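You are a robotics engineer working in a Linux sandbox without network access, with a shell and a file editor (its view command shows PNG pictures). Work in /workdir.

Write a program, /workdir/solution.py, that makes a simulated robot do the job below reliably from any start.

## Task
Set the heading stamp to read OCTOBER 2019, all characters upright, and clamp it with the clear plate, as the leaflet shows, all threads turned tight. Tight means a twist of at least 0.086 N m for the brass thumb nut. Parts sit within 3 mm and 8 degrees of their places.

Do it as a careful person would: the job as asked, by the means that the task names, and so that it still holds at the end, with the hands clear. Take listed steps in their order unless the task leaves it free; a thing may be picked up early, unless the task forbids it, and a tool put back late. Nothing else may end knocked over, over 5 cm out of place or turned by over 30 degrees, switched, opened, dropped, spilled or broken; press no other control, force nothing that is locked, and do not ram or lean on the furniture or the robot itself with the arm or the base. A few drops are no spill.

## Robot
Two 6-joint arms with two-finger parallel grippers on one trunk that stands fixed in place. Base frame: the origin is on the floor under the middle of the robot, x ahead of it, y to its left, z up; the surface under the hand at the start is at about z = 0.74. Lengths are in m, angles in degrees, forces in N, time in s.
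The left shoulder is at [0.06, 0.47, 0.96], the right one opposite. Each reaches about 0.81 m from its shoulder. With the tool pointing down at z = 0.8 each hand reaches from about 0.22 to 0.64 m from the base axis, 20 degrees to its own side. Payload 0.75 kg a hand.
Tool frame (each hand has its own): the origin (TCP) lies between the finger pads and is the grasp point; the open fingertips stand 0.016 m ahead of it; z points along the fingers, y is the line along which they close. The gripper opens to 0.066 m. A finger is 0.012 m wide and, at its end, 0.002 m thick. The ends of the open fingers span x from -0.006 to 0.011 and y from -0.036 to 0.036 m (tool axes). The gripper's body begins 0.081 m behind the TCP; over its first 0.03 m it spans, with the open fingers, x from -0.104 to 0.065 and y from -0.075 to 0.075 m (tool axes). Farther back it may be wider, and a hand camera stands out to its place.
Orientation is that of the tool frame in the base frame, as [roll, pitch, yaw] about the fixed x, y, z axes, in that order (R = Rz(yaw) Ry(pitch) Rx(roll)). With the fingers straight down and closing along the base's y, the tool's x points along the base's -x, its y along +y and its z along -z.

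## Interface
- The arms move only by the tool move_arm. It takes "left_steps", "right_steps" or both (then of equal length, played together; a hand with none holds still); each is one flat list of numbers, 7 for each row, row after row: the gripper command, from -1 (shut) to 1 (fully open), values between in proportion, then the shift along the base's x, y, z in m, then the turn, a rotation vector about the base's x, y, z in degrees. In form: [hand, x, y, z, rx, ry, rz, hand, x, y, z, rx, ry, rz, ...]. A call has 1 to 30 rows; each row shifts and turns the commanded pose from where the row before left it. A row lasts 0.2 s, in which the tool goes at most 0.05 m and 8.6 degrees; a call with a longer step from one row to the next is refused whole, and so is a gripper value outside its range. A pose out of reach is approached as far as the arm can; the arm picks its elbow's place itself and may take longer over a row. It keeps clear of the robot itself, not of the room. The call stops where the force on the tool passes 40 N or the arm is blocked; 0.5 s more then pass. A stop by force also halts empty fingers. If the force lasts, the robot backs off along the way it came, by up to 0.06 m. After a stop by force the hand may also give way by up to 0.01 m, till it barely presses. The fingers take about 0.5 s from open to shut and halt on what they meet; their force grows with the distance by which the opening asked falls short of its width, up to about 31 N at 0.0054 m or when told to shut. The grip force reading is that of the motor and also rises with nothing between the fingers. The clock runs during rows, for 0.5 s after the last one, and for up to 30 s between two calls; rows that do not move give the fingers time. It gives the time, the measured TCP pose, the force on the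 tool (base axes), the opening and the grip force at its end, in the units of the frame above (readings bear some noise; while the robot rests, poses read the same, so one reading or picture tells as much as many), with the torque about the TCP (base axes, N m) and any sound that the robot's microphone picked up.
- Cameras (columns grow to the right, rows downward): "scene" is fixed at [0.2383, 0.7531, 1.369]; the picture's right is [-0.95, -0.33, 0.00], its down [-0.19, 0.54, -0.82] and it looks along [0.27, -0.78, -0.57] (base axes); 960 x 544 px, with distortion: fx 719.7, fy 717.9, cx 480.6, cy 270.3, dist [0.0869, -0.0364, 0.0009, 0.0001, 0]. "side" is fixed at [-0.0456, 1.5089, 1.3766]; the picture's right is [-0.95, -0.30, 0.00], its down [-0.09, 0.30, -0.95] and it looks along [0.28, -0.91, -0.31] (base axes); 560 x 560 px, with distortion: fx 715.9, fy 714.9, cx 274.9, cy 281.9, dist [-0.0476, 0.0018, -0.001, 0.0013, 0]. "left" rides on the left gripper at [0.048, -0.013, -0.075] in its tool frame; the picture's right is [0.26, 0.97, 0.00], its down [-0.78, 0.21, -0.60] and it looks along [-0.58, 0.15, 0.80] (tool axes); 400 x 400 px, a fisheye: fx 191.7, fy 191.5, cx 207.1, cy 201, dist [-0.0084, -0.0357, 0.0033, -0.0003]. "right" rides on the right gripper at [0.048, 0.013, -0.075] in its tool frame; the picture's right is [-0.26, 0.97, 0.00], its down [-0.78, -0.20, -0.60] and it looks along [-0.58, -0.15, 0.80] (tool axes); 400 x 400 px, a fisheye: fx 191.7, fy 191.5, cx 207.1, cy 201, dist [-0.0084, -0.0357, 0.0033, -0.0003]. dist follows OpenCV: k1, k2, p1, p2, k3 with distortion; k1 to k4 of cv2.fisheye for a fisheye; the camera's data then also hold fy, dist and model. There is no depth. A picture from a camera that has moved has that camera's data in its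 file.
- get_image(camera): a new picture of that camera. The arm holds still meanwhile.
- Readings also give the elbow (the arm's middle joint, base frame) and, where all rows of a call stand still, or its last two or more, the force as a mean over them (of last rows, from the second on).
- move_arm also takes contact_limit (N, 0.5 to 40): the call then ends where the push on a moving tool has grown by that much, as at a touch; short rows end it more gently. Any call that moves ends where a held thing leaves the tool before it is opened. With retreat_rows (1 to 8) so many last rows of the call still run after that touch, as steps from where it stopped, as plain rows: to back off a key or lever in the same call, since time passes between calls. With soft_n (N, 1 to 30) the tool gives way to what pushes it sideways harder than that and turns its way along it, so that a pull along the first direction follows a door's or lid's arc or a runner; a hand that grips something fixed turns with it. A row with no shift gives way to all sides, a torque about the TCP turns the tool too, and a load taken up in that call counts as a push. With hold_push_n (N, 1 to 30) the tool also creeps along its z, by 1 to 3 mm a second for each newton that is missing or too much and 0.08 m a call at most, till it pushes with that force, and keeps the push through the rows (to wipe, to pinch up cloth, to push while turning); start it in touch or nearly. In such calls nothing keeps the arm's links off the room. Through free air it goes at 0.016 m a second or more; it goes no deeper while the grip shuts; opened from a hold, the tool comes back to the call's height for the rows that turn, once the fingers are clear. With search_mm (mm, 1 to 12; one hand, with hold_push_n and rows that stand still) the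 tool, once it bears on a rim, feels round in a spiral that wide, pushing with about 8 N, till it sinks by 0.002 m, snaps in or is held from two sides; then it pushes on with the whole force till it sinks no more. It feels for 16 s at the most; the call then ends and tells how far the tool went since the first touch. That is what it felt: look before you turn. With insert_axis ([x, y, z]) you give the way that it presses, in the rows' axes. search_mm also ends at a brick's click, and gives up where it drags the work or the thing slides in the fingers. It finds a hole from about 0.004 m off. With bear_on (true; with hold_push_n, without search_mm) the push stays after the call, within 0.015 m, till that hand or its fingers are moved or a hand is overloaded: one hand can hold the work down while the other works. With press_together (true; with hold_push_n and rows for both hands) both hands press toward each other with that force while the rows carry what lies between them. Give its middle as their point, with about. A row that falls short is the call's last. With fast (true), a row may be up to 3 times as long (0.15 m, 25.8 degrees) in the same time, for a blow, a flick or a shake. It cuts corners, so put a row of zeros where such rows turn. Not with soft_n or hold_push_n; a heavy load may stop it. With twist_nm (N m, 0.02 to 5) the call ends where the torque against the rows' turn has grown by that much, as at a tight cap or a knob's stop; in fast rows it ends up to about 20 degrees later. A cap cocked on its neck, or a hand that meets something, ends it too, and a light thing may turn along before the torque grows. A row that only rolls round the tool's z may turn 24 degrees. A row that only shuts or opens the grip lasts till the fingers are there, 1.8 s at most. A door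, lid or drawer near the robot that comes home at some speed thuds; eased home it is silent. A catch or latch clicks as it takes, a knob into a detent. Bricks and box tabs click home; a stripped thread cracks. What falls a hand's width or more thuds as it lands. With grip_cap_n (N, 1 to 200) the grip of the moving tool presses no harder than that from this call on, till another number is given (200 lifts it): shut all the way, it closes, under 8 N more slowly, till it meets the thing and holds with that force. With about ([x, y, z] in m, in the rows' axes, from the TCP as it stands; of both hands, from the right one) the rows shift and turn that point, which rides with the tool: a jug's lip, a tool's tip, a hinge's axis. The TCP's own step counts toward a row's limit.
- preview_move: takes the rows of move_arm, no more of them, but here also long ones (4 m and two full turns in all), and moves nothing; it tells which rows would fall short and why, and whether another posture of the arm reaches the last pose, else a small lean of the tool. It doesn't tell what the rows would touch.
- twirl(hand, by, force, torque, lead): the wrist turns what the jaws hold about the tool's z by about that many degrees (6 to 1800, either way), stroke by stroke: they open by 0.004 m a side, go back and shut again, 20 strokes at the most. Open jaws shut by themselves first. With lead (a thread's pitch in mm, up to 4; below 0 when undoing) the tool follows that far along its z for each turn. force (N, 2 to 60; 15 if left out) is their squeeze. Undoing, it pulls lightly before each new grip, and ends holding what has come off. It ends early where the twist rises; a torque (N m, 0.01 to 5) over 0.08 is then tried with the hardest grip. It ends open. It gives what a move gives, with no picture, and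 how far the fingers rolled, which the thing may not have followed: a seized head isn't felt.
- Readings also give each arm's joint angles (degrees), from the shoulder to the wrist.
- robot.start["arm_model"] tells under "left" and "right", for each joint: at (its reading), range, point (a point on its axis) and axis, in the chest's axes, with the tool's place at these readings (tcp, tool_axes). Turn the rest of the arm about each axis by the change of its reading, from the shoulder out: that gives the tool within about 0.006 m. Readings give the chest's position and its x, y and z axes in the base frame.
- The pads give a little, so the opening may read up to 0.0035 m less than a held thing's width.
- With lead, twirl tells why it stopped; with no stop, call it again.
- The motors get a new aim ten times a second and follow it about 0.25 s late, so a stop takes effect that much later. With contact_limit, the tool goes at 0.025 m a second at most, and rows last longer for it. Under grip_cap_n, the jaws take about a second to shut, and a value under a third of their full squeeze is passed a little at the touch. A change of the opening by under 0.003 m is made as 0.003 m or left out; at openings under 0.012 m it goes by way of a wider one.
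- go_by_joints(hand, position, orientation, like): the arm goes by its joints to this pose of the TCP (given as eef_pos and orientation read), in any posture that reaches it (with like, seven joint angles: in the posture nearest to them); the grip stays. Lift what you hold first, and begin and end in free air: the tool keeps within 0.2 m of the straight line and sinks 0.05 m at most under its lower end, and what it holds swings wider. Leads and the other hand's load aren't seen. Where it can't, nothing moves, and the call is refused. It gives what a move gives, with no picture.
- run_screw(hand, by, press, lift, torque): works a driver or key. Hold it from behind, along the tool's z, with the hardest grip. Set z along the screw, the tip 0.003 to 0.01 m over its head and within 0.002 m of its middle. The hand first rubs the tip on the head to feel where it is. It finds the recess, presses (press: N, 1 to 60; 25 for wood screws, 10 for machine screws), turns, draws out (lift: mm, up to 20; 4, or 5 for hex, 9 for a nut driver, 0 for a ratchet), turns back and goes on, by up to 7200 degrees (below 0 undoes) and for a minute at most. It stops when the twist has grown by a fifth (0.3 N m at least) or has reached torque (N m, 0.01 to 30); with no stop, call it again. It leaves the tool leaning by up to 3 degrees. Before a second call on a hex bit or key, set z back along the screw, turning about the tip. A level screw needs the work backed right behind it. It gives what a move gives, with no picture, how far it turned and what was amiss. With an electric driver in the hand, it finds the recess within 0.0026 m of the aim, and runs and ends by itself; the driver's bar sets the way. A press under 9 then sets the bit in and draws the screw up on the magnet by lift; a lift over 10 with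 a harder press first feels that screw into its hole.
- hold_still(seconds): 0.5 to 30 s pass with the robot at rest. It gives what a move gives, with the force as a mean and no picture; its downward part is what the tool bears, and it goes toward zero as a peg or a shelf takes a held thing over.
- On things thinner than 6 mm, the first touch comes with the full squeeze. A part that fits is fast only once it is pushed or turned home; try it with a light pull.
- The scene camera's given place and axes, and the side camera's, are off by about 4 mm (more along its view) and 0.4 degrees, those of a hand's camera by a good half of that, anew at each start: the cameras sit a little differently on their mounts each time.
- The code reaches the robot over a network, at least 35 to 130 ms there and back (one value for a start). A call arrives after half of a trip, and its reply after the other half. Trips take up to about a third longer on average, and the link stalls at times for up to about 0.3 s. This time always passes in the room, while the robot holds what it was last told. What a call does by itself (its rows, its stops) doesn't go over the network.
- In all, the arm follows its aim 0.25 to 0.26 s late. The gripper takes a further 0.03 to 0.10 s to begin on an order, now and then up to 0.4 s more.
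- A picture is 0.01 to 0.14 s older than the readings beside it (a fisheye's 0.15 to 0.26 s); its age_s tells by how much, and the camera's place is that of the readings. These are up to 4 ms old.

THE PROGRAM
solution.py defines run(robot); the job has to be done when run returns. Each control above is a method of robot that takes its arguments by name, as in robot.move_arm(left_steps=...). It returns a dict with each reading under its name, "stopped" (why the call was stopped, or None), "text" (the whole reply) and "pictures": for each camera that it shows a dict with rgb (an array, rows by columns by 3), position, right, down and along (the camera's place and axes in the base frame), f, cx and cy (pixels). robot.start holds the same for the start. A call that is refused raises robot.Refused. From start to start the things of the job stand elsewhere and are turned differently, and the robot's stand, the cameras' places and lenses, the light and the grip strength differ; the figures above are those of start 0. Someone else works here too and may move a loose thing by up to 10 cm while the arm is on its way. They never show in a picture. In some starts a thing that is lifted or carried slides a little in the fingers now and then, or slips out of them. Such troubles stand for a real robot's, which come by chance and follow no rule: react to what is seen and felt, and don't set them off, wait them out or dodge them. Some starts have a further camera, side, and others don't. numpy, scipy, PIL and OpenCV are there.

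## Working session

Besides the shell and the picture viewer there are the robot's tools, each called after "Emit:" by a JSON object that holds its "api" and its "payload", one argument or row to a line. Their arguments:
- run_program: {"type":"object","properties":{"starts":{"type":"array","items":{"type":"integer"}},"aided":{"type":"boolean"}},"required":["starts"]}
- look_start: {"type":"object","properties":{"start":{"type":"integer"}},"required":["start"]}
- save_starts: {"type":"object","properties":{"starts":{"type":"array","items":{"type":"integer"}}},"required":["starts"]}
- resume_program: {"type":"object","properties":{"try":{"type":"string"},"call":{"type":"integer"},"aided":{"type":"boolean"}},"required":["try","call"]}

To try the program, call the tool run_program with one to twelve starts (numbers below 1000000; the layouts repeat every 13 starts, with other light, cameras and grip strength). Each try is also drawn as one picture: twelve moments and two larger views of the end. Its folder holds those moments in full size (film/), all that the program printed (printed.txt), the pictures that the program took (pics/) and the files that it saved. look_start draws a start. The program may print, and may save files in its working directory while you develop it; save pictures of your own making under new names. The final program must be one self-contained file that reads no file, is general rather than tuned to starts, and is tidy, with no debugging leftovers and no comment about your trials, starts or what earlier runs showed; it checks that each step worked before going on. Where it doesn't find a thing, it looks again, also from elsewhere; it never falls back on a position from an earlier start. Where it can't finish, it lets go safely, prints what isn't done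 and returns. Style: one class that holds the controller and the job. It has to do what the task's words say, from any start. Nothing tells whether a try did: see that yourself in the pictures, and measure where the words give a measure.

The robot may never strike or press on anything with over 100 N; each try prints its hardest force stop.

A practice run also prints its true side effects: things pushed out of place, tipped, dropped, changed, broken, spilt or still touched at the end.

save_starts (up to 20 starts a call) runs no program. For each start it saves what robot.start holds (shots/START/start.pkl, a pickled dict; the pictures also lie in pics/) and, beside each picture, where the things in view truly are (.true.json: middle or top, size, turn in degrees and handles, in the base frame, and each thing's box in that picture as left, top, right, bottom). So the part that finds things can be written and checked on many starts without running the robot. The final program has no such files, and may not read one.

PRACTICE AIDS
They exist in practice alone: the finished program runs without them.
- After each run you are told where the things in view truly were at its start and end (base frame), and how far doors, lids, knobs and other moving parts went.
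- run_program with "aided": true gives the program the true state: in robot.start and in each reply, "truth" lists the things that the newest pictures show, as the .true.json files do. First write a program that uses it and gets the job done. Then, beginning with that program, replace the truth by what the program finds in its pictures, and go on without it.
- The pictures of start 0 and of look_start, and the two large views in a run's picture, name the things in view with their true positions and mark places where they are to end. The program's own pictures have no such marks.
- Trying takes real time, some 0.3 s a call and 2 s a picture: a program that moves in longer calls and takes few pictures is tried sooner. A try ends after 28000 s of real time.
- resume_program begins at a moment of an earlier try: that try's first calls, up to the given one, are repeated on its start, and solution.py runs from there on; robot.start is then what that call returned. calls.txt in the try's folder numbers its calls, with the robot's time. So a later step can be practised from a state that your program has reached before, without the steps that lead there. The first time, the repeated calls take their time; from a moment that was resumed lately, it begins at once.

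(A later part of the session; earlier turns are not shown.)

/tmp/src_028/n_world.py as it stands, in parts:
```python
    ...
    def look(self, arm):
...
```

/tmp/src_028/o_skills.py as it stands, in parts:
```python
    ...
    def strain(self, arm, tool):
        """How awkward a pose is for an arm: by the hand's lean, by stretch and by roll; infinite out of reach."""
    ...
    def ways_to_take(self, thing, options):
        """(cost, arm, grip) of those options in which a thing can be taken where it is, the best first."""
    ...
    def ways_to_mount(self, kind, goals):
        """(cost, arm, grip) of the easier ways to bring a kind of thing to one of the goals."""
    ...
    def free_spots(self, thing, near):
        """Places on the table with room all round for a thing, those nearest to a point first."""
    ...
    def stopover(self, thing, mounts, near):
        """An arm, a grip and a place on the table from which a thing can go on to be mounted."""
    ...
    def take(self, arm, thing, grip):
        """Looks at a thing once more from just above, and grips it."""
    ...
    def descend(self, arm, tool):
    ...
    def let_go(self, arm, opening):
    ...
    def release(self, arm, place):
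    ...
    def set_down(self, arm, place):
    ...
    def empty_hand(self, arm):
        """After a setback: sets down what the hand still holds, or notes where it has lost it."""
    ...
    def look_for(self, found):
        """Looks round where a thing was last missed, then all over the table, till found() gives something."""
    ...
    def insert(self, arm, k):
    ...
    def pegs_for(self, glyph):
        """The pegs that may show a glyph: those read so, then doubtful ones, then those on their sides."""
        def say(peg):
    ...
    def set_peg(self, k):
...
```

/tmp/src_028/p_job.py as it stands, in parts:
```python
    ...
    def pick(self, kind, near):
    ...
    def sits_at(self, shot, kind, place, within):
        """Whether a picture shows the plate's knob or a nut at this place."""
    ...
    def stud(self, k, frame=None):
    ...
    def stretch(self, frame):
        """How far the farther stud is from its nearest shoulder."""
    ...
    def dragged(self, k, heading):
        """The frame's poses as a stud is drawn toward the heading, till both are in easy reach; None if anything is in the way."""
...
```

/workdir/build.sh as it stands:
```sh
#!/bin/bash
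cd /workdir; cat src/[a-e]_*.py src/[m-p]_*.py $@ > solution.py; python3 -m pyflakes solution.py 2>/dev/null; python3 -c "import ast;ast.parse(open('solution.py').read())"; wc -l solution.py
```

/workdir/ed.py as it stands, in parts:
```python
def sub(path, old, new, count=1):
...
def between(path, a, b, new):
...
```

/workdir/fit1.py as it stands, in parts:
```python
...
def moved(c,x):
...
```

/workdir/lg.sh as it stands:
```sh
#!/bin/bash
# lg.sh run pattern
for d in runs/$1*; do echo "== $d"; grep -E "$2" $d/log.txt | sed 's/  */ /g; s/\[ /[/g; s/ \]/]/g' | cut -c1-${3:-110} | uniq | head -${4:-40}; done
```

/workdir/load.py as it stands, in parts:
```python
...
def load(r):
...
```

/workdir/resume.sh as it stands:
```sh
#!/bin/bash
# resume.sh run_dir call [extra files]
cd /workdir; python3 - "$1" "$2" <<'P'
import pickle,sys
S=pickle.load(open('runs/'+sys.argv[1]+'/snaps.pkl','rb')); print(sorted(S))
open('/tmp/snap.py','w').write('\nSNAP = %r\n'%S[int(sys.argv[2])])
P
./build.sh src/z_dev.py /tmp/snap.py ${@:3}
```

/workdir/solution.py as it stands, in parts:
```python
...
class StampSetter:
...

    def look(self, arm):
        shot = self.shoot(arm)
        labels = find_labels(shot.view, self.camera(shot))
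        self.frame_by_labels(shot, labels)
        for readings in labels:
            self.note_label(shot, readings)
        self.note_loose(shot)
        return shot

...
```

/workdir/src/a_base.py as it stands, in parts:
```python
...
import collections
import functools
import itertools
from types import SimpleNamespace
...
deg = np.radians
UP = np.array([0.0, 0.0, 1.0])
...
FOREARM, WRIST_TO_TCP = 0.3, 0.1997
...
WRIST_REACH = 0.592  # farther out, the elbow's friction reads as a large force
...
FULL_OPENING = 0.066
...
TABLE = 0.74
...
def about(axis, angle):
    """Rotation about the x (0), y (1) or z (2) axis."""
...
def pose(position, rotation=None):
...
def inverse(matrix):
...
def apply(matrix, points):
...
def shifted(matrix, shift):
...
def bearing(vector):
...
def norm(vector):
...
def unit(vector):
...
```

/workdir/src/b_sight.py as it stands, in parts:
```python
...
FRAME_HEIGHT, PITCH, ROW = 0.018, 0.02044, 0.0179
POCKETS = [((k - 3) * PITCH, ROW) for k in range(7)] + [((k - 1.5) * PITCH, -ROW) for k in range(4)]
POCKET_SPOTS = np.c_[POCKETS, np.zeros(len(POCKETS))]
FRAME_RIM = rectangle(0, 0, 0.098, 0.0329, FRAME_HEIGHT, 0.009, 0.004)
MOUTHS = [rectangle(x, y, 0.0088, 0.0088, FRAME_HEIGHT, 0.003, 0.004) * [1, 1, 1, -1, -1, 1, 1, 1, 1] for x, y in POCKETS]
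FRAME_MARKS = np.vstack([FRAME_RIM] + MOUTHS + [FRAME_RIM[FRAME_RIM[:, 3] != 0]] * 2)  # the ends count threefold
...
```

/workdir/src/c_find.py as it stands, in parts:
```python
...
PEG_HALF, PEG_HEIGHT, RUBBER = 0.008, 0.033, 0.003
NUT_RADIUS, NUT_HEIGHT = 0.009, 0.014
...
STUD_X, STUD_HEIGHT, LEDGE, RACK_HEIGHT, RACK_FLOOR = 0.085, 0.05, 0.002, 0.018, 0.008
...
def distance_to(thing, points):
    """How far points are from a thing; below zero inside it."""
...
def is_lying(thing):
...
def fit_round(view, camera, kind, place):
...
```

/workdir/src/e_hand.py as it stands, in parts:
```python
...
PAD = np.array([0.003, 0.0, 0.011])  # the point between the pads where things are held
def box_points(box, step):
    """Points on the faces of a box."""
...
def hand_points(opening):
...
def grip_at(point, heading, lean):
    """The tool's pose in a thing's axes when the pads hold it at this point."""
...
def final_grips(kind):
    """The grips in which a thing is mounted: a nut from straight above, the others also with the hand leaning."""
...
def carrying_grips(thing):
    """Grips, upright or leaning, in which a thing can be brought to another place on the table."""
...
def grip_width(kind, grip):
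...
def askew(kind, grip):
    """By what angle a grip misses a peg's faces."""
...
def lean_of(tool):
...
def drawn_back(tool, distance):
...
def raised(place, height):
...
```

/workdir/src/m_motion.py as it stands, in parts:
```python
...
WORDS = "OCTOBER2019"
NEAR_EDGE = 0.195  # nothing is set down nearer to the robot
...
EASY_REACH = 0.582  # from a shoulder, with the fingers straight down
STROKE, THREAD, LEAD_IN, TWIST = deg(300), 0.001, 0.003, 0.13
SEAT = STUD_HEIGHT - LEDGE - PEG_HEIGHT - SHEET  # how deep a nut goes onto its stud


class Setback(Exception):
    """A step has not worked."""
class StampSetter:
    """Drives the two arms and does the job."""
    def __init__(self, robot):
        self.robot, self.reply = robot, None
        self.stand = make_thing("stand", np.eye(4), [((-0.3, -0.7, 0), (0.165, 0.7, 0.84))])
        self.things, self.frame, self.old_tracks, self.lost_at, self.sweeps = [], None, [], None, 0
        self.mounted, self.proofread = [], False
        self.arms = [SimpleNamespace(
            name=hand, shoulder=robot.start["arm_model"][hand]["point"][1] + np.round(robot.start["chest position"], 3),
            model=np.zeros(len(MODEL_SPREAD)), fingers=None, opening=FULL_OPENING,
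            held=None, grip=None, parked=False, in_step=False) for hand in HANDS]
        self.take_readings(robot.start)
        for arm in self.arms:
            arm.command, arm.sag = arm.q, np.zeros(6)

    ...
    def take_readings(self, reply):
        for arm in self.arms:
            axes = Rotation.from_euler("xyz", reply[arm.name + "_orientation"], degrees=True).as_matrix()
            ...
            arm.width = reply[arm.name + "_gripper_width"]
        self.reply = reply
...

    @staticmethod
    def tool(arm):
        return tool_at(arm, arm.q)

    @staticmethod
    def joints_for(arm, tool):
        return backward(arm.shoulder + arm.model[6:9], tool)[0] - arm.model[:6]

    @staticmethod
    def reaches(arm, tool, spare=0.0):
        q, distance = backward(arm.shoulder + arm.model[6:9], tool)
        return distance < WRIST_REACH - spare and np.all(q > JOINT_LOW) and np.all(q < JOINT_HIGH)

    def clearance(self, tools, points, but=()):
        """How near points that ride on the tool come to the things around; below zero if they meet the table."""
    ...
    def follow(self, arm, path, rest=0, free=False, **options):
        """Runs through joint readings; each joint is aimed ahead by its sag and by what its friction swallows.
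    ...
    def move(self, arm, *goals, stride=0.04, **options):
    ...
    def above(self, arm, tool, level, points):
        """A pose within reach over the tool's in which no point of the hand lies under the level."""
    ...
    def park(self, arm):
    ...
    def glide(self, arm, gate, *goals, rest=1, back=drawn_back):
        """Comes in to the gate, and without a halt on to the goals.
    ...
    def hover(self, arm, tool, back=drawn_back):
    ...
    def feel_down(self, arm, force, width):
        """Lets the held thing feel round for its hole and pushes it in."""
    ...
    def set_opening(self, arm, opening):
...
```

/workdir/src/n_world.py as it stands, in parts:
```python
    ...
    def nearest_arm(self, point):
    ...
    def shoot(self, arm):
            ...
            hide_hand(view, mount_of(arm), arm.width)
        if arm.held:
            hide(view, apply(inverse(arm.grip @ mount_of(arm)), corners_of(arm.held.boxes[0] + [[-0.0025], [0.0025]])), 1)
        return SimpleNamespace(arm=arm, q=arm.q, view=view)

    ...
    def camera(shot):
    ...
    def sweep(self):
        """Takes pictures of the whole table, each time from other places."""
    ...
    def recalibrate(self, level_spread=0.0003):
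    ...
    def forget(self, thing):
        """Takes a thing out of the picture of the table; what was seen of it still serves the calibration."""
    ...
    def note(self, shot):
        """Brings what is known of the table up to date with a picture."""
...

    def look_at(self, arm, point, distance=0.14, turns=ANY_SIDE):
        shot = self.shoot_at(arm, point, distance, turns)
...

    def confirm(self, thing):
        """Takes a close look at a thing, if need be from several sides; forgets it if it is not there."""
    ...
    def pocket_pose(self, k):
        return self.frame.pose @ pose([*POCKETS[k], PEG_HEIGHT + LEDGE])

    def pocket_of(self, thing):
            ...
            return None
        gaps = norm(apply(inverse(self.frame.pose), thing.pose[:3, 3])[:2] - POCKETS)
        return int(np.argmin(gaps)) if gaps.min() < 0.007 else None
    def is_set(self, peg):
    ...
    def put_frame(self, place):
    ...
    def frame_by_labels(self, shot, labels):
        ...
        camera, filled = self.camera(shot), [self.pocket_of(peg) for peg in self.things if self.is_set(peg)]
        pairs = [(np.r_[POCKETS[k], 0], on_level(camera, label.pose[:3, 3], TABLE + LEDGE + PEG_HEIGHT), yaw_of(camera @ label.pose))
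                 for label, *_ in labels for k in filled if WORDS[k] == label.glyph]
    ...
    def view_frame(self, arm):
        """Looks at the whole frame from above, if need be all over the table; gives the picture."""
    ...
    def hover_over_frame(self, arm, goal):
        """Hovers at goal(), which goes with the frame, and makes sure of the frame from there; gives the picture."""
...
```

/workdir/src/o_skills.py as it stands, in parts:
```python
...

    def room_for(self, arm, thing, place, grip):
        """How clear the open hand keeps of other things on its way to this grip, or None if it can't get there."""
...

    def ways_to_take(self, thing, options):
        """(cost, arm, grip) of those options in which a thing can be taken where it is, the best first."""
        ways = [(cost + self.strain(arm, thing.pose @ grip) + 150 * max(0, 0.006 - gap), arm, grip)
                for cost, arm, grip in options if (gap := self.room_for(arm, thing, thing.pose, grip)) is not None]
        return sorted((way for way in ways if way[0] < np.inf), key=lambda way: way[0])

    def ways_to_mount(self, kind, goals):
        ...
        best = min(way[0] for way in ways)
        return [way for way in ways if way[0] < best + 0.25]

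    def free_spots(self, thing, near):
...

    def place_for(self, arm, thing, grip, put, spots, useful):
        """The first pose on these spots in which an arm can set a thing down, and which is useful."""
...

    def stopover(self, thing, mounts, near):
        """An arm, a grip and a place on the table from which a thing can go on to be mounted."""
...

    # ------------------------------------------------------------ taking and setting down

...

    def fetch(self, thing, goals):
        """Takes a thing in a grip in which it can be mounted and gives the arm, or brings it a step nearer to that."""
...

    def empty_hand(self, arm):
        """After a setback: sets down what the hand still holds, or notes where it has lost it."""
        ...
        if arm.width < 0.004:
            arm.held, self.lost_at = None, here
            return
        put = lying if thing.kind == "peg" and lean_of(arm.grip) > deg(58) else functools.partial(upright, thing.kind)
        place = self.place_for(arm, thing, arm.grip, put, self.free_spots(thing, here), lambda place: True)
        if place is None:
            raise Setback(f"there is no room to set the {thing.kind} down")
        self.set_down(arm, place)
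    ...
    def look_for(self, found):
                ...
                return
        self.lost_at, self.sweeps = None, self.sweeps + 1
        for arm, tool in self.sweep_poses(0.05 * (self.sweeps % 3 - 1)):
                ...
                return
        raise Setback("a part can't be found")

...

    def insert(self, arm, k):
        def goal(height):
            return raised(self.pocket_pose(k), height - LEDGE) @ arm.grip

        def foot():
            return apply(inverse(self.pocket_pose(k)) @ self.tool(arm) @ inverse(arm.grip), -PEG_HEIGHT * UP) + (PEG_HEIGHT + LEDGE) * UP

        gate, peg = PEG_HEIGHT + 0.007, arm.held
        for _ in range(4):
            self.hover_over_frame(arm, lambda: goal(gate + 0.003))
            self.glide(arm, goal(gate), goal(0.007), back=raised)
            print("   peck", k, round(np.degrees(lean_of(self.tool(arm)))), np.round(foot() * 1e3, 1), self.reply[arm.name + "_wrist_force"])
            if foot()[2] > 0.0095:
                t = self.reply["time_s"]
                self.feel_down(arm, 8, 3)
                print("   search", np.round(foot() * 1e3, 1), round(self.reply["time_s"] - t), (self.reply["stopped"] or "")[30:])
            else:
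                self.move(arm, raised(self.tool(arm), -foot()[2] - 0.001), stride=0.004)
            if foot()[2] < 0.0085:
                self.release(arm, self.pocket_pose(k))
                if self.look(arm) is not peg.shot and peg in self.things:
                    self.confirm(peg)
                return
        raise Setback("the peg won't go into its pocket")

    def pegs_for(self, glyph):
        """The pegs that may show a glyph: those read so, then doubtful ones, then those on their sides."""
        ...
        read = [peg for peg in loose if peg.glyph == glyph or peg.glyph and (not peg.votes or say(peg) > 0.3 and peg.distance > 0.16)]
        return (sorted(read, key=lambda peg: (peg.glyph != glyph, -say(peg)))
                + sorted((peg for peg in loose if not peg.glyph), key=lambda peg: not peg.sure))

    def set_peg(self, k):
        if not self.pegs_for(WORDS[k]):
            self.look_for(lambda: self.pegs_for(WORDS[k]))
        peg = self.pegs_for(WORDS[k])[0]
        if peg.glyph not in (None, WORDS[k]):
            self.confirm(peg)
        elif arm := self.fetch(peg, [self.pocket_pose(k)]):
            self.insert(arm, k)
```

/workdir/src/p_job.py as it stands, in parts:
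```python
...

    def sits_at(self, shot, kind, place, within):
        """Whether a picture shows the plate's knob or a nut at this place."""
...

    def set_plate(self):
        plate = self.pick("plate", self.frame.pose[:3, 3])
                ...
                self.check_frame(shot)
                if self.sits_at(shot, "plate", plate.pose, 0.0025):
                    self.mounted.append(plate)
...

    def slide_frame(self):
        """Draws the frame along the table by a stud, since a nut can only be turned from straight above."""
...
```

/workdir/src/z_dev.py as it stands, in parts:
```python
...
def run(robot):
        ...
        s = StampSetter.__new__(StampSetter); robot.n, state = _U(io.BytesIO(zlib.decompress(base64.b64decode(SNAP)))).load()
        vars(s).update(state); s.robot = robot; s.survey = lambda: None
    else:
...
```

```bash
cd /workdir && python3 - <<'P'
from ed import *
sub('b_sight.py','''POCKETS = [((k - 3) * PITCH, ROW) for k in range(7)] + [((k - 1.5) * PITCH, -ROW) for k in range(4)]
POCKET_SPOTS = np.c_[POCKETS, np.zeros(len(POCKETS))]
''','''POCKETS = np.array([((k - 3) * PITCH, ROW, 0) for k in range(7)] + [((k - 1.5) * PITCH, -ROW, 0) for k in range(4)])
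''')
sub('b_sight.py','for x, y in POCKETS]','for x, y, _ in POCKETS]')
sub('n_world.py','POCKET_SPOTS','POCKETS',2)
sub('n_world.py','pose([*POCKETS[k], PEG_HEIGHT + LEDGE])','pose(POCKETS[k] + (PEG_HEIGHT + LEDGE) * UP)')
sub('n_world.py','gaps = norm(apply(inverse(self.frame.pose), thing.pose[:3, 3])[:2] - POCKETS)','gaps = norm((apply(self.frame.pose, POCKETS) - thing.pose[:3, 3])[:, :2])')
sub('n_world.py','np.r_[POCKETS[k], 0]','POCKETS[k]')
sub('n_world.py','''        if arm.held:
            raise Setback("the frame isn't where it was")
''','')
sub('n_world.py','''    def look_at(self''','''    def look(self, arm):
        return self.note(self.shoot(arm))

    def look_at(self''')

between('o_skills.py','    def room_for(','    def ways_to_take','''    @staticmethod
    def swept(thing, place, grip):
        """Points that the open hand passes on the last of its way to a grip."""
        points = hand_points(grip_width(thing.kind, grip) + 0.01)
        return np.vstack([apply(drawn_back(place @ grip, distance), points) for distance in (0, 0.015, 0.04)])

    def room_for(self, arm, thing, place, grip, but=()):
        """How clear the open hand keeps of other things on its way to this grip, or None if it can't get there."""
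        if lean_of(place @ grip) > deg(58) or not self.reaches(arm, place @ grip):
            return None
        gap = self.clearance([np.eye(4)], self.swept(thing, place, grip), [thing, *but])
        return gap if gap > -0.0015 else None

''')
sub('o_skills.py','''    def ways_to_take(self, thing, options):
        """(cost, arm, grip) of those options in which a thing can be taken where it is, the best first."""
        ways = [(cost + self.strain(arm, thing.pose @ grip) + 150 * max(0, 0.006 - gap), arm, grip)
                for cost, arm, grip in options if (gap := self.room_for(arm, thing, thing.pose, grip)) is not None]
''','''    def ways_to_take(self, thing, options=None, but=()):
        """(cost, arm, grip) of those options in which a thing can be taken where it is, the best first."""
        options = options or [(2 * askew(thing.kind, grip), arm, grip) for arm in self.arms for grip in carrying_grips(thing)]
        ways = [(cost + self.strain(arm, thing.pose @ grip) + 150 * max(0, 0.006 - gap), arm, grip)
                for cost, arm, grip in options if (gap := self.room_for(arm, thing, thing.pose, grip, but)) is not None]
''')
between('o_skills.py','    def stopover(','    # ------------------------------------------------------------ taking','''    def stopover(self, thing, near, useful):
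        """An arm, a grip and a useful place on the table to bring a thing to, or None.

        A peg on its side that can't be stood up at once is laid where it can.
        """
        def can_stand_up(place):
            return any(lean_of(grip) < deg(58) and self.reaches(arm, place @ grip, 0.04) and self.room_for(arm, thing, place, grip)
                       for arm in self.arms for grip in carrying_grips(thing))

        spots, ways = self.free_spots(thing, near), self.ways_to_take(thing)
        for put, good in [(functools.partial(upright, thing.kind), useful)] + [(lying, can_stand_up)] * is_lying(thing):
            for _, arm, grip in [way for way in ways if lean_of(put(near, 0) @ way[2]) < deg(58)][:10]:
                place = self.place_for(arm, thing, grip, put, spots, good)
                if place is not None:
                    return arm, grip, place
        return None

    def loose_parts(self):
        """The things that are yet to be mounted; nothing else may be moved."""
        return [thing for thing in self.things if thing not in self.mounted and (
            thing.kind in ("plate", "nut") or thing.kind == "peg" and (thing.glyph or "?") in WORDS + "?" and not self.is_set(thing))]

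    def blockers(self, thing):
        """Loose parts that keep the hand from a thing; first those that block the easiest way."""
        parts, ways = [part for part in self.loose_parts() if part is not thing], []
        for cost, _, grip in self.ways_to_take(thing, but=parts):
            points = self.swept(thing, thing.pose, grip)
            blocking = [part for part in parts if distance_to(part, points).min() < 0.002]
            ways.append((cost + 0.5 * len(blocking), blocking))
        return list(dict.fromkeys(part for _, blocking in sorted(ways, key=lambda way: way[0]) for part in blocking))

''')
between('o_skills.py','    def fetch(','    def empty_hand','''    def carry(self, thing, arm, grip, place):
        """Brings a thing to another place on the table, after a look that this is free."""
        self.look_at(arm, np.r_[place[:2, 3], TABLE + 0.02], 0.17)
        if thing not in self.things or not self.fits_in(thing, place, 0.008):
            raise Setback(f"things have moved where the {thing.kind} is to go")
        self.take(arm, thing, grip)
        self.set_down(arm, place)
        if thing.glyph == "?" or is_lying(thing) or askew(thing.kind, grip) > 0.1:
            self.confirm(thing)

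    def move_aside(self, parts, away_from):
        """Takes the first of these parts that can be had, or one that blocks them, well away from a point."""
        for _ in range(2):
            for part in parts:
                plan = self.stopover(part, np.r_[0.3, away_from[1], TABLE], lambda place: norm(place[:3, 3] - away_from) > 0.19)
                if plan:
                    return self.carry(part, *plan)
            parts = [blocker for part in parts for blocker in self.blockers(part)]
        raise Setback("no way is free for the hand")

    def fetch(self, thing, goals):
        """Takes a thing in a grip in which it can be mounted and gives the arm, or brings it a step nearer to that."""
        def mountable(place):
            return any(self.reaches(arm, place @ grip, 0.01) and (self.room_for(arm, thing, place, grip) or 0) > 0.004
                       for _, arm, grip in mounts[:6])

        mounts = self.ways_to_mount(thing.kind, goals)
        for _, arm, grip in [] if is_lying(thing) else self.ways_to_take(thing, mounts)[:1]:
            self.take(arm, thing, grip)
            return arm
        if not is_lying(thing) or self.confirm(thing):
            plan = self.stopover(thing, goals[0][:3, 3], mountable)
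            if plan:
                self.carry(thing, *plan)
            else:
                self.move_aside(self.blockers(thing), thing.pose[:3, 3])
        return None

''')
sub('o_skills.py','''        return [way for way in ways if way[0] < best + 0.25]
''','''        if best == np.inf:
            raise Setback(f"the place of the {kind} is out of reach")
        return sorted((way for way in ways if way[0] < best + 0.25), key=lambda way: way[0])
''')
between('o_skills.py','    def place_for(','    def stopover','''    def fits_in(self, thing, place, gap):
        body = np.vstack([box_points(box, 0.02) for box in thing.boxes])
        return self.clearance([raised(place, 0.001)], body, [thing]) > gap and apply(place, body)[:, 0].min() > NEAR_EDGE

    def place_for(self, arm, thing, grip, put, spots, useful):
        """The first pose on these spots in which an arm can set a thing down, and which is useful."""
        lean = lean_of(put(np.zeros(3), 0) @ grip)
        spots = spots[norm(spots[:, :2] - arm.shoulder[:2]) < WRIST_REACH - 0.012 + WRIST_TO_TCP * np.sin(lean)]
        for spot, yaw in itertools.product(spots[:200 * (lean < deg(58))], deg(np.arange(0, 360, 30))):
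            place = put(spot, yaw)
            if (self.reaches(arm, place @ grip, 0.012) and abs(self.joints_for(arm, place @ grip)[3]) < 0.7 and useful(place)
                    and (self.room_for(arm, thing, place, grip) or 0) > 0.008 and self.fits_in(thing, place, 0.012)):
                return place
        return None

''')
between('o_skills.py','''        self.lost_at, self.sweeps = None''','''        raise Setback("a part can't be found")''','''        self.lost_at = None
        for shot in self.sweep():
            self.note(shot)
            if found():
                return
''')
between('o_skills.py','    def insert(','    def pegs_for','''    def insert(self, arm, k):
        """Lowers the held peg till its rubber is in the pocket's mouth, and lets it feel its way from there."""
        def goal(height):
            return raised(self.pocket_pose(k), height - LEDGE) @ arm.grip

        def foot():
            return apply(inverse(self.pocket_pose(k)) @ self.tool(arm) @ inverse(arm.grip), -PEG_HEIGHT * UP) + (PEG_HEIGHT + LEDGE) * UP

        gate, peg = PEG_HEIGHT + 0.007, arm.held
        for _ in range(2):
            self.hover_over_frame(arm, lambda: goal(gate + 0.003))
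            self.glide(arm, goal(gate), goal(0.01), back=raised)
            print("   peck", k, round(np.degrees(lean_of(self.tool(arm)))), np.round(foot() * 1e3, 1), self.reply[arm.name + "_wrist_force"])
            t = self.reply["time_s"]
            self.feel_down(arm, 8, 3)
            print("   search", np.round(foot() * 1e3, 1), round(self.reply["time_s"] - t), (self.reply["stopped"] or "")[30:60])
            if foot()[2] < 0.009:
                self.release(arm, self.pocket_pose(k))
                if self.look(arm) is not peg.shot and peg in self.things:
                    self.confirm(peg)
                return
        raise Setback("the peg won't go into its pocket")

''')
sub('o_skills.py','key=lambda peg: (peg.glyph != glyph, -say(peg)))','key=lambda peg: (peg.glyph != glyph, -say(peg), norm(peg.pose[:3, 3] - self.frame.pose[:3, 3])))')
between('o_skills.py','    def set_peg(',None,'''    def set_peg(self, k):
        wrong = [peg for peg in self.things if self.pocket_of(peg) == k]
        if wrong:
            if self.confirm(wrong[0]) and not self.is_set(wrong[0]):
                self.move_aside(wrong, wrong[0].pose[:3, 3])
            return
        if not self.pegs_for(WORDS[k]):
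            self.look_for(lambda: self.pegs_for(WORDS[k]))
        peg = self.pegs_for(WORDS[k])[0]
        if peg.glyph not in (None, WORDS[k]):
            self.confirm(peg)
        elif arm := self.fetch(peg, [self.pocket_pose(k)]):
            self.insert(arm, k)
            self.recalibrate()

    def read_words(self):
        """Reads all set pegs once more before the plate covers them."""
        middle = raised(self.frame.pose, PEG_HEIGHT)[:3, 3]
        shot = self.look_at(self.nearest_arm(middle), middle, 0.15)
        for peg in [peg for peg in self.things if self.is_set(peg) and peg.shot is not shot]:
            if peg.shot is not shot:
                self.confirm(peg)
        self.proofread = all(map(self.pocket_done, range(len(WORDS))))
''')

# job
between('p_job.py','    def sits_at(','    def set_plate','''    def sight(self, shot, kind, place, within):
        """Where a picture shows the plate's knob or a nut near this place, or None."""
        fit = fit_round(shot.view, self.camera(shot), kind, place)
        print("   sits", kind, np.round((inverse(place) @ fit.pose)[:2, 3] * 1e3, 1), round(fit.score, 2), round(fit.shown, 2))
        good = fit.score > (0.45 if kind == "nut" else 0.2) and norm(fit.pose[:2, 3] - place[:2, 3]) < within
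        return fit.pose if good else None

''')
sub('p_job.py','if self.sits_at(shot, "plate", plate.pose, 0.0025):','if self.sight(shot, "plate", plate.pose, 0.0025) is not None:')
between('p_job.py','    def slide_frame(',None,'''    def handle(self, k):
        """Where a stud or the nut on it is gripped, and its width there."""
        nut = self.nut_on(k)
        return (raised(nut.pose, -0.005)[:3, 3], 2 * NUT_RADIUS) if nut else (raised(self.stud(k), -0.001)[:3, 3], 0.006)

    def slide_frame(self):
        """Draws the frame along the table by a stud, since a nut can only be turned from straight above."""
        ways = []
        for k, heading in itertools.product((0, 1), deg(np.arange(90, 271, 15))):
            poses, (start, width) = self.dragged(k, heading), self.handle(k)
            for arm, lean in itertools.product(self.arms if poses else [], deg(np.arange(0, 36, 5))):
                ends = start, apply(poses[-1] @ inverse(poses[0]), start)
                tools = [grip_at(end, bearing(start - arm.shoulder), lean) for end in ends]
                if self.clearance(tools, hand_points(width + 0.012), [self.frame] + self.mounted) > 0.001:
                    ways.append((max(self.strain(arm, tool) for tool in tools) + 0.05 * len(poses), arm, k, poses, tools))
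        if min((way[0] for way in ways), default=np.inf) == np.inf:
            raise Setback("there is no room to draw the frame nearer")
        _, arm, k, poses, tools = min(ways, key=lambda way: way[0])
        grip, shift, width = inverse(self.frame.pose) @ tools[0], (tools[1] - tools[0])[:3, 3], self.handle(k)[1]
        arm.opening = width + 0.016
        self.hover_over_frame(arm, lambda: drawn_back(self.frame.pose @ grip, 0.03))
        self.descend(arm, self.frame.pose @ grip)
        self.set_opening(arm, 0.0)
        start = self.tool(arm)
        print("   slide", arm.name, k, np.round(shift, 3), round(np.degrees(lean_of(start))), arm.width, round(self.stretch(self.frame.pose), 3))
        if abs(arm.width - width + 0.001) < 0.003:
            with contextlib.suppress(Setback):
                self.move(arm, shifted(start, shift + 0.004 * unit(shift)), stride=0.004)
            print("   slid", np.round((self.tool(arm) - start)[:3, 3], 3), self.reply[arm.name + "_wrist_force"], arm.width, self.reply["stopped"])
            share = np.clip((self.tool(arm) - start)[:3, 3] @ shift / (shift @ shift), 0, 1)
            self.put_frame(poses[round(share * (len(poses) - 1))])
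        with contextlib.suppress(Setback):
            self.let_go(arm, width + 0.018)
        self.view_frame(arm)

    # ------------------------------------------------------------ the nuts

    def nut_on(self, k):
        return next((nut for nut in self.mounted if nut.kind == "nut" and nut.stud == k), None)

    def nut_pose(self, k, depth):
        """Where a nut is when its foot lies so deep under the top of a stud."""
        return raised(self.stud(k), NUT_HEIGHT - depth)

    def wound_back(self, arm, place, grip):
        """The tool's pose for holding a nut at a place, with the wrist wound back for a stroke."""
        return place @ pose([0, 0, 0], about(2, self.joints_for(arm, place @ grip)[5] + STROKE / 2)) @ grip

    def stroke(self, arm, tool, angle):
        """Turns the hand from a pose about the nut in its fingers; tells whether the nut's twist has stopped it."""
        turns = np.linspace(0, angle, int(abs(angle) / deg(8)) + 2)[1:]
        with contextlib.suppress(Setback):
            self.follow(arm, [self.joints_for(arm, tool @ pose(PAD, about(2, turn)) @ pose(-PAD)) for turn in turns], twist_nm=TWIST)
        return "torque" in (self.reply["stopped"] or "")

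    def start_nut(self, k):
        """Sets a nut on a stud and gives it its first turn."""
        nut = self.pick("nut", self.stud(k)[:3, 3])
        arm = self.fetch(nut, [self.nut_pose(k, 0) @ pose([0, 0, 0], about(2, turn)) for turn in deg(np.arange(0, 360, 60))])
        if arm is None:
            return

        def goal(depth):
            return self.wound_back(arm, self.nut_pose(k, depth), arm.grip)

        def foot():
            return apply(inverse(self.stud(k)) @ self.tool(arm) @ inverse(arm.grip), -NUT_HEIGHT * UP)

        for _ in range(3):
            self.hover_over_frame(arm, lambda: goal(-0.01))
            self.glide(arm, goal(-0.006), goal(LEAD_IN + 0.001), back=raised)
            print("   nut peck", np.round(foot() * 1e3, 1), self.reply[arm.name + "_wrist_force"])
            self.stroke(arm, goal(LEAD_IN + 0.002), STROKE)
            print("   nut roll", np.round(foot() * 1e3, 1), self.reply[arm.name + "_wrist_force"], self.reply["stopped"])
            turned = arm.q[5] + STROKE / 2
            if arm.width < 0.004 or not self.reply["stopped"] and -LEAD_IN - 0.004 < foot()[2] < -0.002:
                nut.stud, nut.turned, nut.stops, arm.held = k, turned, 0, None
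                nut.pose = self.nut_pose(k, LEAD_IN)
                self.things.append(nut)
                self.mounted.append(nut)
                self.let_go(arm, 0.032)
                return
            self.stroke(arm, self.tool(arm), -turned - deg(10))
        raise Setback("the nut won't go onto its stud")

    def grip_nut(self, arm, nut):
        """Finds a nut on its stud and grips it with the wrist wound back."""
        depth, grip = min(LEAD_IN + THREAD * nut.turned / (2 * np.pi), SEAT), final_grips("nut")[0]
        for _ in range(2):
            nut.pose, arm.opening = self.nut_pose(nut.stud, depth), 0.032
            self.hover(arm, raised(self.wound_back(arm, nut.pose, grip), 0.025), raised)
            seen = self.sight(self.shoot(arm), "nut", nut.pose, 0.006)
            if seen is not None:
                self.put_frame(shifted(self.frame.pose, (seen - nut.pose)[:3, 3]))
                self.descend(arm, self.wound_back(arm, seen, grip))
                self.set_opening(arm, 0.0)
                if 0.015 < arm.width < 0.021:
                    return
                self.let_go(arm, 0.032)
                raise Setback("the fingers have missed the nut")
            self.view_frame(arm)
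            if not self.frame_in_reach():
                raise Setback("the frame has moved out of reach")
        self.mounted.remove(nut)
        self.forget(nut)
        self.lost_at = nut.pose[:3, 3]
        raise Setback("the nut isn't on its stud")

    def turn_nut(self, nut, most=np.inf):
        """One stroke, to so many radians in all at the most; counts the stops at which the nut has hardly gone on."""
        arm = self.nearest_arm(nut.pose[:3, 3])
        self.grip_nut(arm, nut)
        start = arm.q[5]
        stopped = self.stroke(arm, self.tool(arm), min(STROKE, most - nut.turned))
        nut.turned += arm.q[5] - start
        nut.stops = stopped * (1 + nut.stops * (arm.q[5] - start < deg(35)))
        print("   stroke", round(np.degrees(nut.turned)), nut.stops, arm.width, self.reply[arm.name + "_wrist_torque"][2], self.reply[arm.name + "_wrist_force"],
              np.round((apply(self.tool(arm), PAD) - nut.pose[:3, 3]) * 1e3, 1), (self.reply["stopped"] or "")[30:60], self.reply.get("sound"))
        self.let_go(arm, 0.032)

    # ------------------------------------------------------------ the job

    def pocket_done(self, k):
        return any(self.pocket_of(peg) == k and self.is_set(peg) for peg in self.things)

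    def frame_in_reach(self):
        return self.stretch(self.frame.pose) < EASY_REACH + 0.005 * (len(self.mounted) > 1)

    def steps(self):
        """The job in its order: each step's name, whether it is done, what brings it on, and how often that is tried."""
        partial = functools.partial
        yield "looking over the table", self.things, self.survey, 3
        yield "finding the frame", self.frame, self.look_for_frame, 2
        if not self.mounted:
            name = "drawing the empty frame nearer"
            yield name, self.frame_in_reach() or self.tries[name] > 1 or any(map(self.is_set, self.things)), self.slide_frame, 2
            for k, glyph in enumerate(WORDS):
                yield f"setting peg {k + 1}, {glyph}", self.pocket_done(k), partial(self.set_peg, k), 14
            yield "reading the words", self.proofread, self.read_words, 4
            yield "laying the plate on", False, self.set_plate, 8
        yield "drawing the frame nearer", self.frame_in_reach(), self.slide_frame, 5
        for k in (0, 1):
            yield f"starting nut {k + 1}", self.nut_on(k), partial(self.start_nut, k), 8
            nut = self.nut_on(k)
            yield f"running nut {k + 1} down", nut.turned > RUN_DOWN - deg(20) or nut.stops > 1, partial(self.turn_nut, nut, RUN_DOWN), 20
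        for stops, k in itertools.product((1, 2), (1, 0)):
            yield f"tightening nut {k + 1}", self.nut_on(k).stops >= stops, partial(self.turn_nut, self.nut_on(k)), 10

    def attempt(self, action):
        """Runs an action with empty hands; a setback only ends it."""
        try:
            for arm in self.arms:
                if arm.held:
                    self.empty_hand(arm)
            action()
        except (Setback, self.robot.Refused) as setback:
            print("Setback:", setback)

    def withdraw(self):
        for arm in self.arms:
            arm.opening = FULL_OPENING
            self.park(arm)

    def run(self):
        while step := next((step for step in self.steps() if not step[1]), None):
            name, _, action, most = step
            self.tries[name] += 1
            if self.tries[name] > most:
                break
            if self.tries[name] == 1:
                print(name, self.reply["time_s"])
            self.attempt(action)
        for _ in range(3):
            if not all(arm.parked for arm in self.arms):
                self.attempt(self.withdraw)
        print(f"Not done: {step[0]}, and what follows it." if step else "Done.")


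def run(robot):
    StampSetter(robot).run()
''')
sub('a_base.py','import functools\n','import contextlib\nimport functools\n')
sub('m_motion.py','self.mounted, self.proofread = [], False','self.mounted, self.proofread, self.tries = [], False, collections.Counter()')
sub('m_motion.py','''onto its stud
''','''onto its stud
RUN_DOWN = 2 * np.pi * ((SEAT - LEAD_IN) / THREAD - 0.3)  # both nuts go this far first, lest one lever the plate up
''')
sub('z_dev.py','''        vars(s).update(state); s.robot = robot; s.survey = lambda: None''','''        s.proofread = True; s.tries = collections.Counter(); vars(s).update(state); s.robot = robot
        for t in s.mounted: t.stops = getattr(t, 'stops', 0)''')
P
./build.sh src/z_dev.py; python3 -c "
import pickle
for s in (3,5): print(sorted(pickle.load(open('/workdir/runs/028_start%d/snaps.pkl'%s,'rb'))))"; grep -n -B3 -A3 "moved around" runs/028_start3/log.txt | cut -c1-150; cat t18.py | head -30
```

```text
1928 solution.py
[62, 75, 85, 123, 136, 155, 168, 187, 207, 223, 254, 267, 281, 292, 306, 319, 334, 351, 364, 377, 390, 400, 411, 461, 471, 474, 485, 525, 530, 555]
[62, 72, 83, 94, 115, 131, 144, 162, 180, 194, 207, 220, 237, 250, 263, 276, 287, 300, 315, 328, 341, 352, 382, 395, 430, 440, 459]
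154-[465]    descended [-0.9 -0.1  2. ]
155-[466]    took right nut None width 0.0174 lean 20 room 0.021
156-[469]    set down [ 0.24 -0.06] [-1.4  1.8 -1.6]
157:[474] SETBACK things have moved around the nut
158-[478]    descended [0.2 2.  0.9]
159-[479]    took right nut None width 0.018 lean 0 room 0.007
160-[482]    frame [1.5 0.8] -0.22
import pickle,builtins,sys
exec(open('/workdir/load.py').read()); builtins.Thing=Thing
WORDS="OCTOBER2019"
np.set_printoptions(suppress=True,linewidth=200)
for run,calls in (('019_start0',(352,375,377,379)),('020_start0',(392,)),('022_start0',(395,397)),('017_start2',(262,277,293,304,306,313,322))):
  for e in pickle.load(open('runs/%s/log.pkl'%run,'rb')):
    if e['call'] in calls:
        v=e['view']; v.rgb=np.float32(v.rgb); cam=e['tool']@e['mount']
        F=[P for k,g,P,b in e['things'] if k=='frame'][0]
        pegs=[make_thing('peg',P) for k,g,P,b in e['things'] if g]
        held=[make_thing(e['held'],e['tool']@inverse(e['grip']))] if e['held'] and e['held']!='plate' else []
        w=without(v,cam,pegs+held)
        out=[]
        for filled in ((),range(11)):
            f=fit_frame(w,cam,F,filled); d=inverse(F)@f.pose
            out.append((f.hits,round(float(f.score),2),(d[:2,3]*1e3).round(1),round(float(np.degrees(yaw_of(d))),2)))
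        labs=[]
        for k in range(11):
            g=inverse(cam)@F@pose([*POCKETS[k],PEG_HEIGHT+LEDGE])
            px=project(v,apply(g,corners_of(BODIES['peg'][0])[1::2]))
            if sample(v.clear,px,cv2.INTER_NEAREST).all():
                r=fit_label(v,WORDS[k],g)
                if r.score>.7: labs.append(((apply(inverse(F),on_level(cam,r.pose[:3,3],TABLE+PEG_HEIGHT+LEDGE))[:2]-POCKETS[k])*1e3).round(1))
        print(run,e['call'],out,len(labs),np.mean(labs,0).round(1) if labs else '',np.std(labs,0).round(1) if labs else '')
```

```bash
cd /workdir && ./resume.sh 028_start3 390
```

```text
[62, 75, 85, 123, 136, 155, 168, 187, 207, 223, 254, 267, 281, 292, 306, 319, 334, 351, 364, 377, 390, 400, 411, 461, 471, 474, 485, 525, 530, 555]
1930 solution.py
```

Emit:
{"api": "resume_program", "payload": {
  "try": "028_start3",
  "call": 390,
  "aided": true
}}

```text
start 3: the program ran to its end; ended at 2134 s after 443 calls; force stops 0; side effects: none; picture: runs/029_start3/film.png
truly, at the start (base frame, m): stamp frame middle [0.368, -0.105, 0.765], turned 172.0 degrees; letter o peg middle [0.363, 0.151, 0.756], turned -128.0 degrees; letter c peg middle [0.575, 0.335, 0.756], turned -6.0 degrees; letter t peg middle [0.324, 0.062, 0.756], turned 154.0 degrees; letter o peg middle [0.478, 0.067, 0.756], turned 63.0 degrees; letter b peg middle [0.661, 0.248, 0.756], turned -125.0 degrees; letter e peg middle [0.512, 0.334, 0.756], turned 9.0 degrees; letter r peg middle [0.431, 0.046, 0.756], turned 59.0 degrees; figure two peg middle [0.315, -0.191, 0.756], turned -169.0 degrees; figure zero peg middle [0.511, -0.35, 0.756], turned -129.0 degrees; figure one peg middle [0.568, -0.365, 0.756], turned 104.0 degrees; figure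 nine peg middle [0.588, -0.242, 0.756], turned 122.0 degrees; clear clamp plate middle [0.579, -0.017, 0.753], turned 75.0 degrees; brass thumb nut middle [0.593, -0.176, 0.747], turned 21.0 degrees; brass thumb nut middle [0.676, -0.334, 0.747], turned 14.0 degrees; letter m peg middle [0.478, 0.153, 0.764], turned -90.0 degrees
truly, at the end (base frame, m): stamp frame middle [0.36, -0.077, 0.765], turned 164.0 degrees; letter o peg middle [0.355, -0.094, 0.758], turned 164.0 degrees; letter c peg middle [0.394, -0.106, 0.758], turned 164.0 degrees; letter t peg middle [0.374, -0.1, 0.758], turned 164.0 degrees; letter o peg middle [0.414, -0.111, 0.758], turned 164.0 degrees; letter b peg middle [0.335, -0.088, 0.758], turned 164.0 degrees; letter e peg middle [0.315, -0.083, 0.758], turned 163.0 degrees; letter r peg middle [0.296, -0.077, 0.758], turned 164.0 degrees; figure two peg middle [0.395, -0.069, 0.758], turned 164.0 degrees; figure zero peg middle [0.375, -0.063, 0.758], turned 164.0 degrees; figure one peg middle [0.356, -0.058, 0.758], turned 164.0 degrees; figure nine peg middle [0.336, -0.052, 0.758], turned 164.0 degrees; clear clamp plate middle [0.36, -0.077, 0.788], turned -16.0 degrees; brass thumb nut middle [0.442, -0.101, 0.788], turned -62.0 degrees; brass thumb nut middle [0.279, -0.053, 0.788], turned -104.0 degrees; figure three peg middle [0.501, -0.277, 0.764], turned -180.0 degrees
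```

```bash
cd /workdir; ./lg.sh 029 . 150 100 | grep -v -E "frame \[|descended"
```

```text
== runs/029_start3
[390] starting nut 1 948.5
[397] took right nut None width 0.0177 lean 10 room 0.03
[400] set down [0.52 -0.12] [-1.2 0. -1.]
[407] took right nut None width 0.018 lean 0 room 0.025
[411] nut peck [1.1 0.8 -3.9] [-2.8, -2.1, 3.6]
[413] nut roll [1.4 0.3 -5.1] [12.5, 12.1, -2.1] None
[415] running nut 1 down 1008.3
[419] sits nut [0.4 0.6] 0.69 1.0
[423] stroke 600 0 0.0174 -0.09 [17.5, 14.6, -6.4] [-1.8 -2.7 -9.3] None
[429] sits nut [0.1 2.5] 0.7 1.0
[433] stroke 899 0 0.0174 0.05 [14.2, 13.8, -4.2] [-0.3 2.6 -8.9] None
[439] sits nut [0.6 -0.4] 0.69 1.0
[443] stroke 1198 0 0.0174 0.02 [13.0, 12.0, -4.1] [-0.7 -0.7 -8.6] None
[449] sits nut [-0.2 0.3] 0.69 1.0
[453] stroke 1498 0 0.0177 -0.01 [4.5, 4.0, -6.7] [-0.9 -1.4 -4.7] None
[459] sits nut [-0.1 0.8] 0.69 1.0
[463] stroke 1798 0 0.0174 0.06 [11.7, 9.9, -6.2] [-0.7 -0.4 -8.7] None
[469] sits nut [0.1 0.5] 0.71 1.0
[473] stroke 2052 0 0.0174 0.04 [13.5, 13.2, -5.3] [-0.5 6.5 -7.2] None
[475] starting nut 2 1198.1
[485] took right nut None width 0.0 lean 20 room 0.021
[487] Setback: the fingers have missed the nut
[499] Setback: the nut isn't where it was
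[507] took right nut None width 0.018 lean 0 room 0.03
[512] nut peck [-1.1 0.2 -4.6] [0.5, -0.5, 5.5]
[514] nut roll [0.4 -0.1 -8.2] [6.4, 11.7, -5.3] None
[520] nut peck [1.2 -1.7 -4.] [1.3, 1.3, 4.7]
[522] nut roll [0.6 0.3 -8.2] [4.8, 7.8, -10.4] None
[528] nut peck [1.6 -0.5 -4.1] [0.8, 1.3, 5.3]
[530] nut roll [1. -0.1 -5.9] [4.3, 7.8, -6.5] None
[532] running nut 2 down 1366.9
[536] sits nut [-0.4 -0.4] 0.68 1.0
[540] stroke 599 0 0.0177 -0.03 [6.1, 10.7, -4.6] [-1.1 0.3 -5.5] None
[546] sits nut [0.3 -0.8] 0.67 0.99
[550] stroke 899 0 0.0177 -0.01 [5.8, 9.5, -7.2] [-1. -1.5 -5.1] None
[556] sits nut [-0. 0.3] 0.68 1.0
[560] stroke 1198 0 0.018 0.02 [7.4, 12.4, -9.0] [-0.9 -0.9 -4.8] None
[566] sits nut [0.1 0.5] 0.69 1.0
[570] stroke 1498 0 0.018 0.04 [5.4, 7.2, -9.3] [-1.2 0.2 -6.8] None
[576] sits nut [0.1 0.2] 0.69 1.0
[580] stroke 1798 0 0.0177 -0.02 [7.2, 10.8, -3.8] [-1.1 1.3 -7.6] None
[586] sits nut [0.1 -0.5] 0.69 1.0
[590] stroke 2051 0 0.0177 -0.02 [6.7, 12.3, -7.2] [-0.8 -0.8 -5.] None
[592] tightening nut 2 1555.0
[596] sits nut [0.2 -0.1] 0.7 1.0
[600] stroke 2351 0 0.0177 -0.08 [7.4, 12.4, -5.5] [-1.1 0.6 -6.] None
[606] sits nut [-0.5 0.1] 0.69 1.0
[609] stroke 2554 1 0.0177 -0.15 [-2.8, -4.1, -1.9] [-1.4 -0.3 -5.1] : the torque grew by the amoun None
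[611] tightening nut 1 1611.3
[616] sits nut [0.5 -1.1] 0.69 1.0
[620] stroke 2351 0 0.0177 0.08 [9.6, 8.5, -6.0] [-0.4 1.6 -6.6] None
[626] sits nut [-0.4 -0.9] 0.69 1.0
[629] stroke 2404 0 0.0 -0.03 [5.1, 4.7, 0.9] [11.7 -9.2 -1.7] the held thing left the tool; None
[636] sits nut [0.7 -0.4] 0.67 1.0
[639] stroke 2491 0 0.0 -0.03 [5.9, 5.9, 0.5] [8.8 -9.4 -7.6] : the held thing left the tool None
```

```bash
cd /workdir; tail -n +95 runs/029_start3/log.txt | sed 's/  */ /g' | grep -v -E "frame \[" | cut -c1-150 | head -70; sed -n 1,200p runs/029_start3/log.txt | grep -E "^\[(48|49)" | cut -c1-140
```

```text
[627] descended [ 1.3 -1.2 2.2]
[629] stroke 2404 0 0.0 -0.03 [5.1, 4.7, 0.9] [11.7 -9.2 -1.7] the held thing left the tool; None
[636] sits nut [ 0.7 -0.4] 0.67 1.0
[637] descended [ 0.7 0.9 -0.8]
[639] stroke 2491 0 0.0 -0.03 [5.9, 5.9, 0.5] [ 8.8 -9.4 -7.6] : the held thing left the tool None
[646] sits nut [ 0.2 -7.2] 0.73 1.0
[651] sits nut [-0.9 -0.6] 0.7 1.0
[652] descended [ 1.2 -1.6 -1.3]
[654] stroke 2583 0 0.0 0.01 [7.0, 6.5, 0.9] [ 8.1 -10.1 -7.9] : the held thing left the tool None
[661] sits nut [-0. -6.9] 0.73 1.0
[666] sits nut [-1.1 -0.6] 0.71 1.0
[667] descended [-0.6 -1.7 0.1]
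[669] stroke 2670 0 0.0 0.04 [5.9, 6.5, 1.1] [-8.5 9.4 -6.1] : the held thing left the tool None
[676] sits nut [-0.7 5.8] 0.63 0.96
[677] descended [-0.8 0.5 1.4]
[680] stroke 2970 0 0.0183 0.14 [12.1, 10.6, -7.0] [-1.2 -0.7 -5.5] None
[686] sits nut [-0.1 1.2] 0.68 1.0
[687] descended [-1.2 -0.5 1.2]
[690] stroke 3269 0 0.0183 0.12 [11.8, 11.1, -6.0] [-1.4 -1.5 -7.5] None
[696] sits nut [0.1 1.2] 0.67 1.0
[697] descended [ 0.9 0.2 -0.6]
[699] stroke 3351 0 0.0 -0.02 [5.7, 4.1, 0.1] [ 8.5 -9.5 -7.3] : the held thing left the tool None
[706] sits nut [ 0.7 -6.6] 0.71 1.0
[711] sits nut [-0.8 -0.6] 0.71 1.0
[712] descended [ 1.2 -1. 2.9]
[715] descended [0.5 1.4 2.3]
[717] stroke 3410 0 0.0 0.02 [4.1, 4.7, 1.0] [12. -8.2 -2.3] the held thing left the tool; None
[724] sits nut [ 0.3 -1.8] 0.71 1.0
[725] descended [-0.3 -0.5 -1.1]
[727] stroke 3514 1 0.0177 -0.05 [8.6, 8.8, 1.7] [-0.9 2.3 -7.1] : the torque grew by the amoun None
[734] sits nut [-0.3 1.5] 0.7 1.0
[735] descended [-0.8 0.9 0.7]
[737] stroke 2645 1 0.0122 -0.16 [1.4, 1.0, -1.4] [ 4.8 -4.8 -6.1] : the torque grew by the amoun None
[744] sits nut [ 0.9 -6.5] 0.69 0.98
[749] sits nut [-1.5 0. ] 0.7 1.0
[750] descended [-0. 0.9 -1.3]
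[752] stroke 2731 0 0.0 -0.1 [-2.3, -5.2, -1.1] [ 9.2 -6.8 -9.3] : the held thing left the tool None
[759] sits nut [ 2.6 -7.3] 0.64 0.96
[764] sits nut [-1.1 -0.7] 0.72 1.0
[765] descended [ 1. 0.6 -1.8]
[767] stroke 2814 0 0.0 0.1 [-2.1, -3.4, -0.2] [10.5 -5.3 -8.9] : the held thing left the tool None
[774] sits nut [ 2.5 -7.1] 0.68 0.97
[779] sits nut [-1.4 -0.8] 0.71 1.0
[780] descended [-1.1 0.2 0.6]
[782] stroke 2881 1 0.0177 -0.02 [-1.3, -2.5, -0.7] [-2.5 -0.1 -5.4] : the torque grew by the amoun None
[789] sits nut [ 0.2 -0.1] 0.69 1.0
[790] descended [-1.3 -0.3 0.2]
[792] stroke 3088 1 0.0177 -0.08 [-2.2, -3.3, 0.0] [-0.7 -0.6 -7.2] : the torque grew by the amoun None
[799] sits nut [0.1 0.2] 0.7 1.0
[800] descended [-1.3 0.5 -1. ]
[802] stroke 3153 1 0.0177 0.01 [-0.6, -2.5, 0.9] [-5.5 1.7 -7.3] : the torque grew by the amoun None
[809] sits nut [-0.1 -0.5] 0.7 1.0
[810] descended [-1.9 1.7 -0.3]
[812] stroke 3255 0 0.0 0.07 [-0.3, -2.5, 1.0] [ 5.7 -6.1 -6.2] : the held thing left the tool None
[819] sits nut [ 2.9 -9.5] 0.43 0.99
[824] sits nut [-0.8 -1.1] 0.7 1.0
[825] descended [-0.6 0.9 -0.1]
[827] stroke 3348 0 0.0 0.07 [-2.2, -4.2, 0.0] [ 8.8 -8.1 -5.4] : the held thing left the tool None
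[833] Not done: tightening nut 2, and what follows it.
[481]    descended [1.7 1.5 2.1]
[484]    descended [1.9 0.1 2.1]
[485]    took right nut None width 0.0 lean 20 room 0.021
[487] Setback: the fingers have missed the nut
[499] Setback: the nut isn't where it was
```

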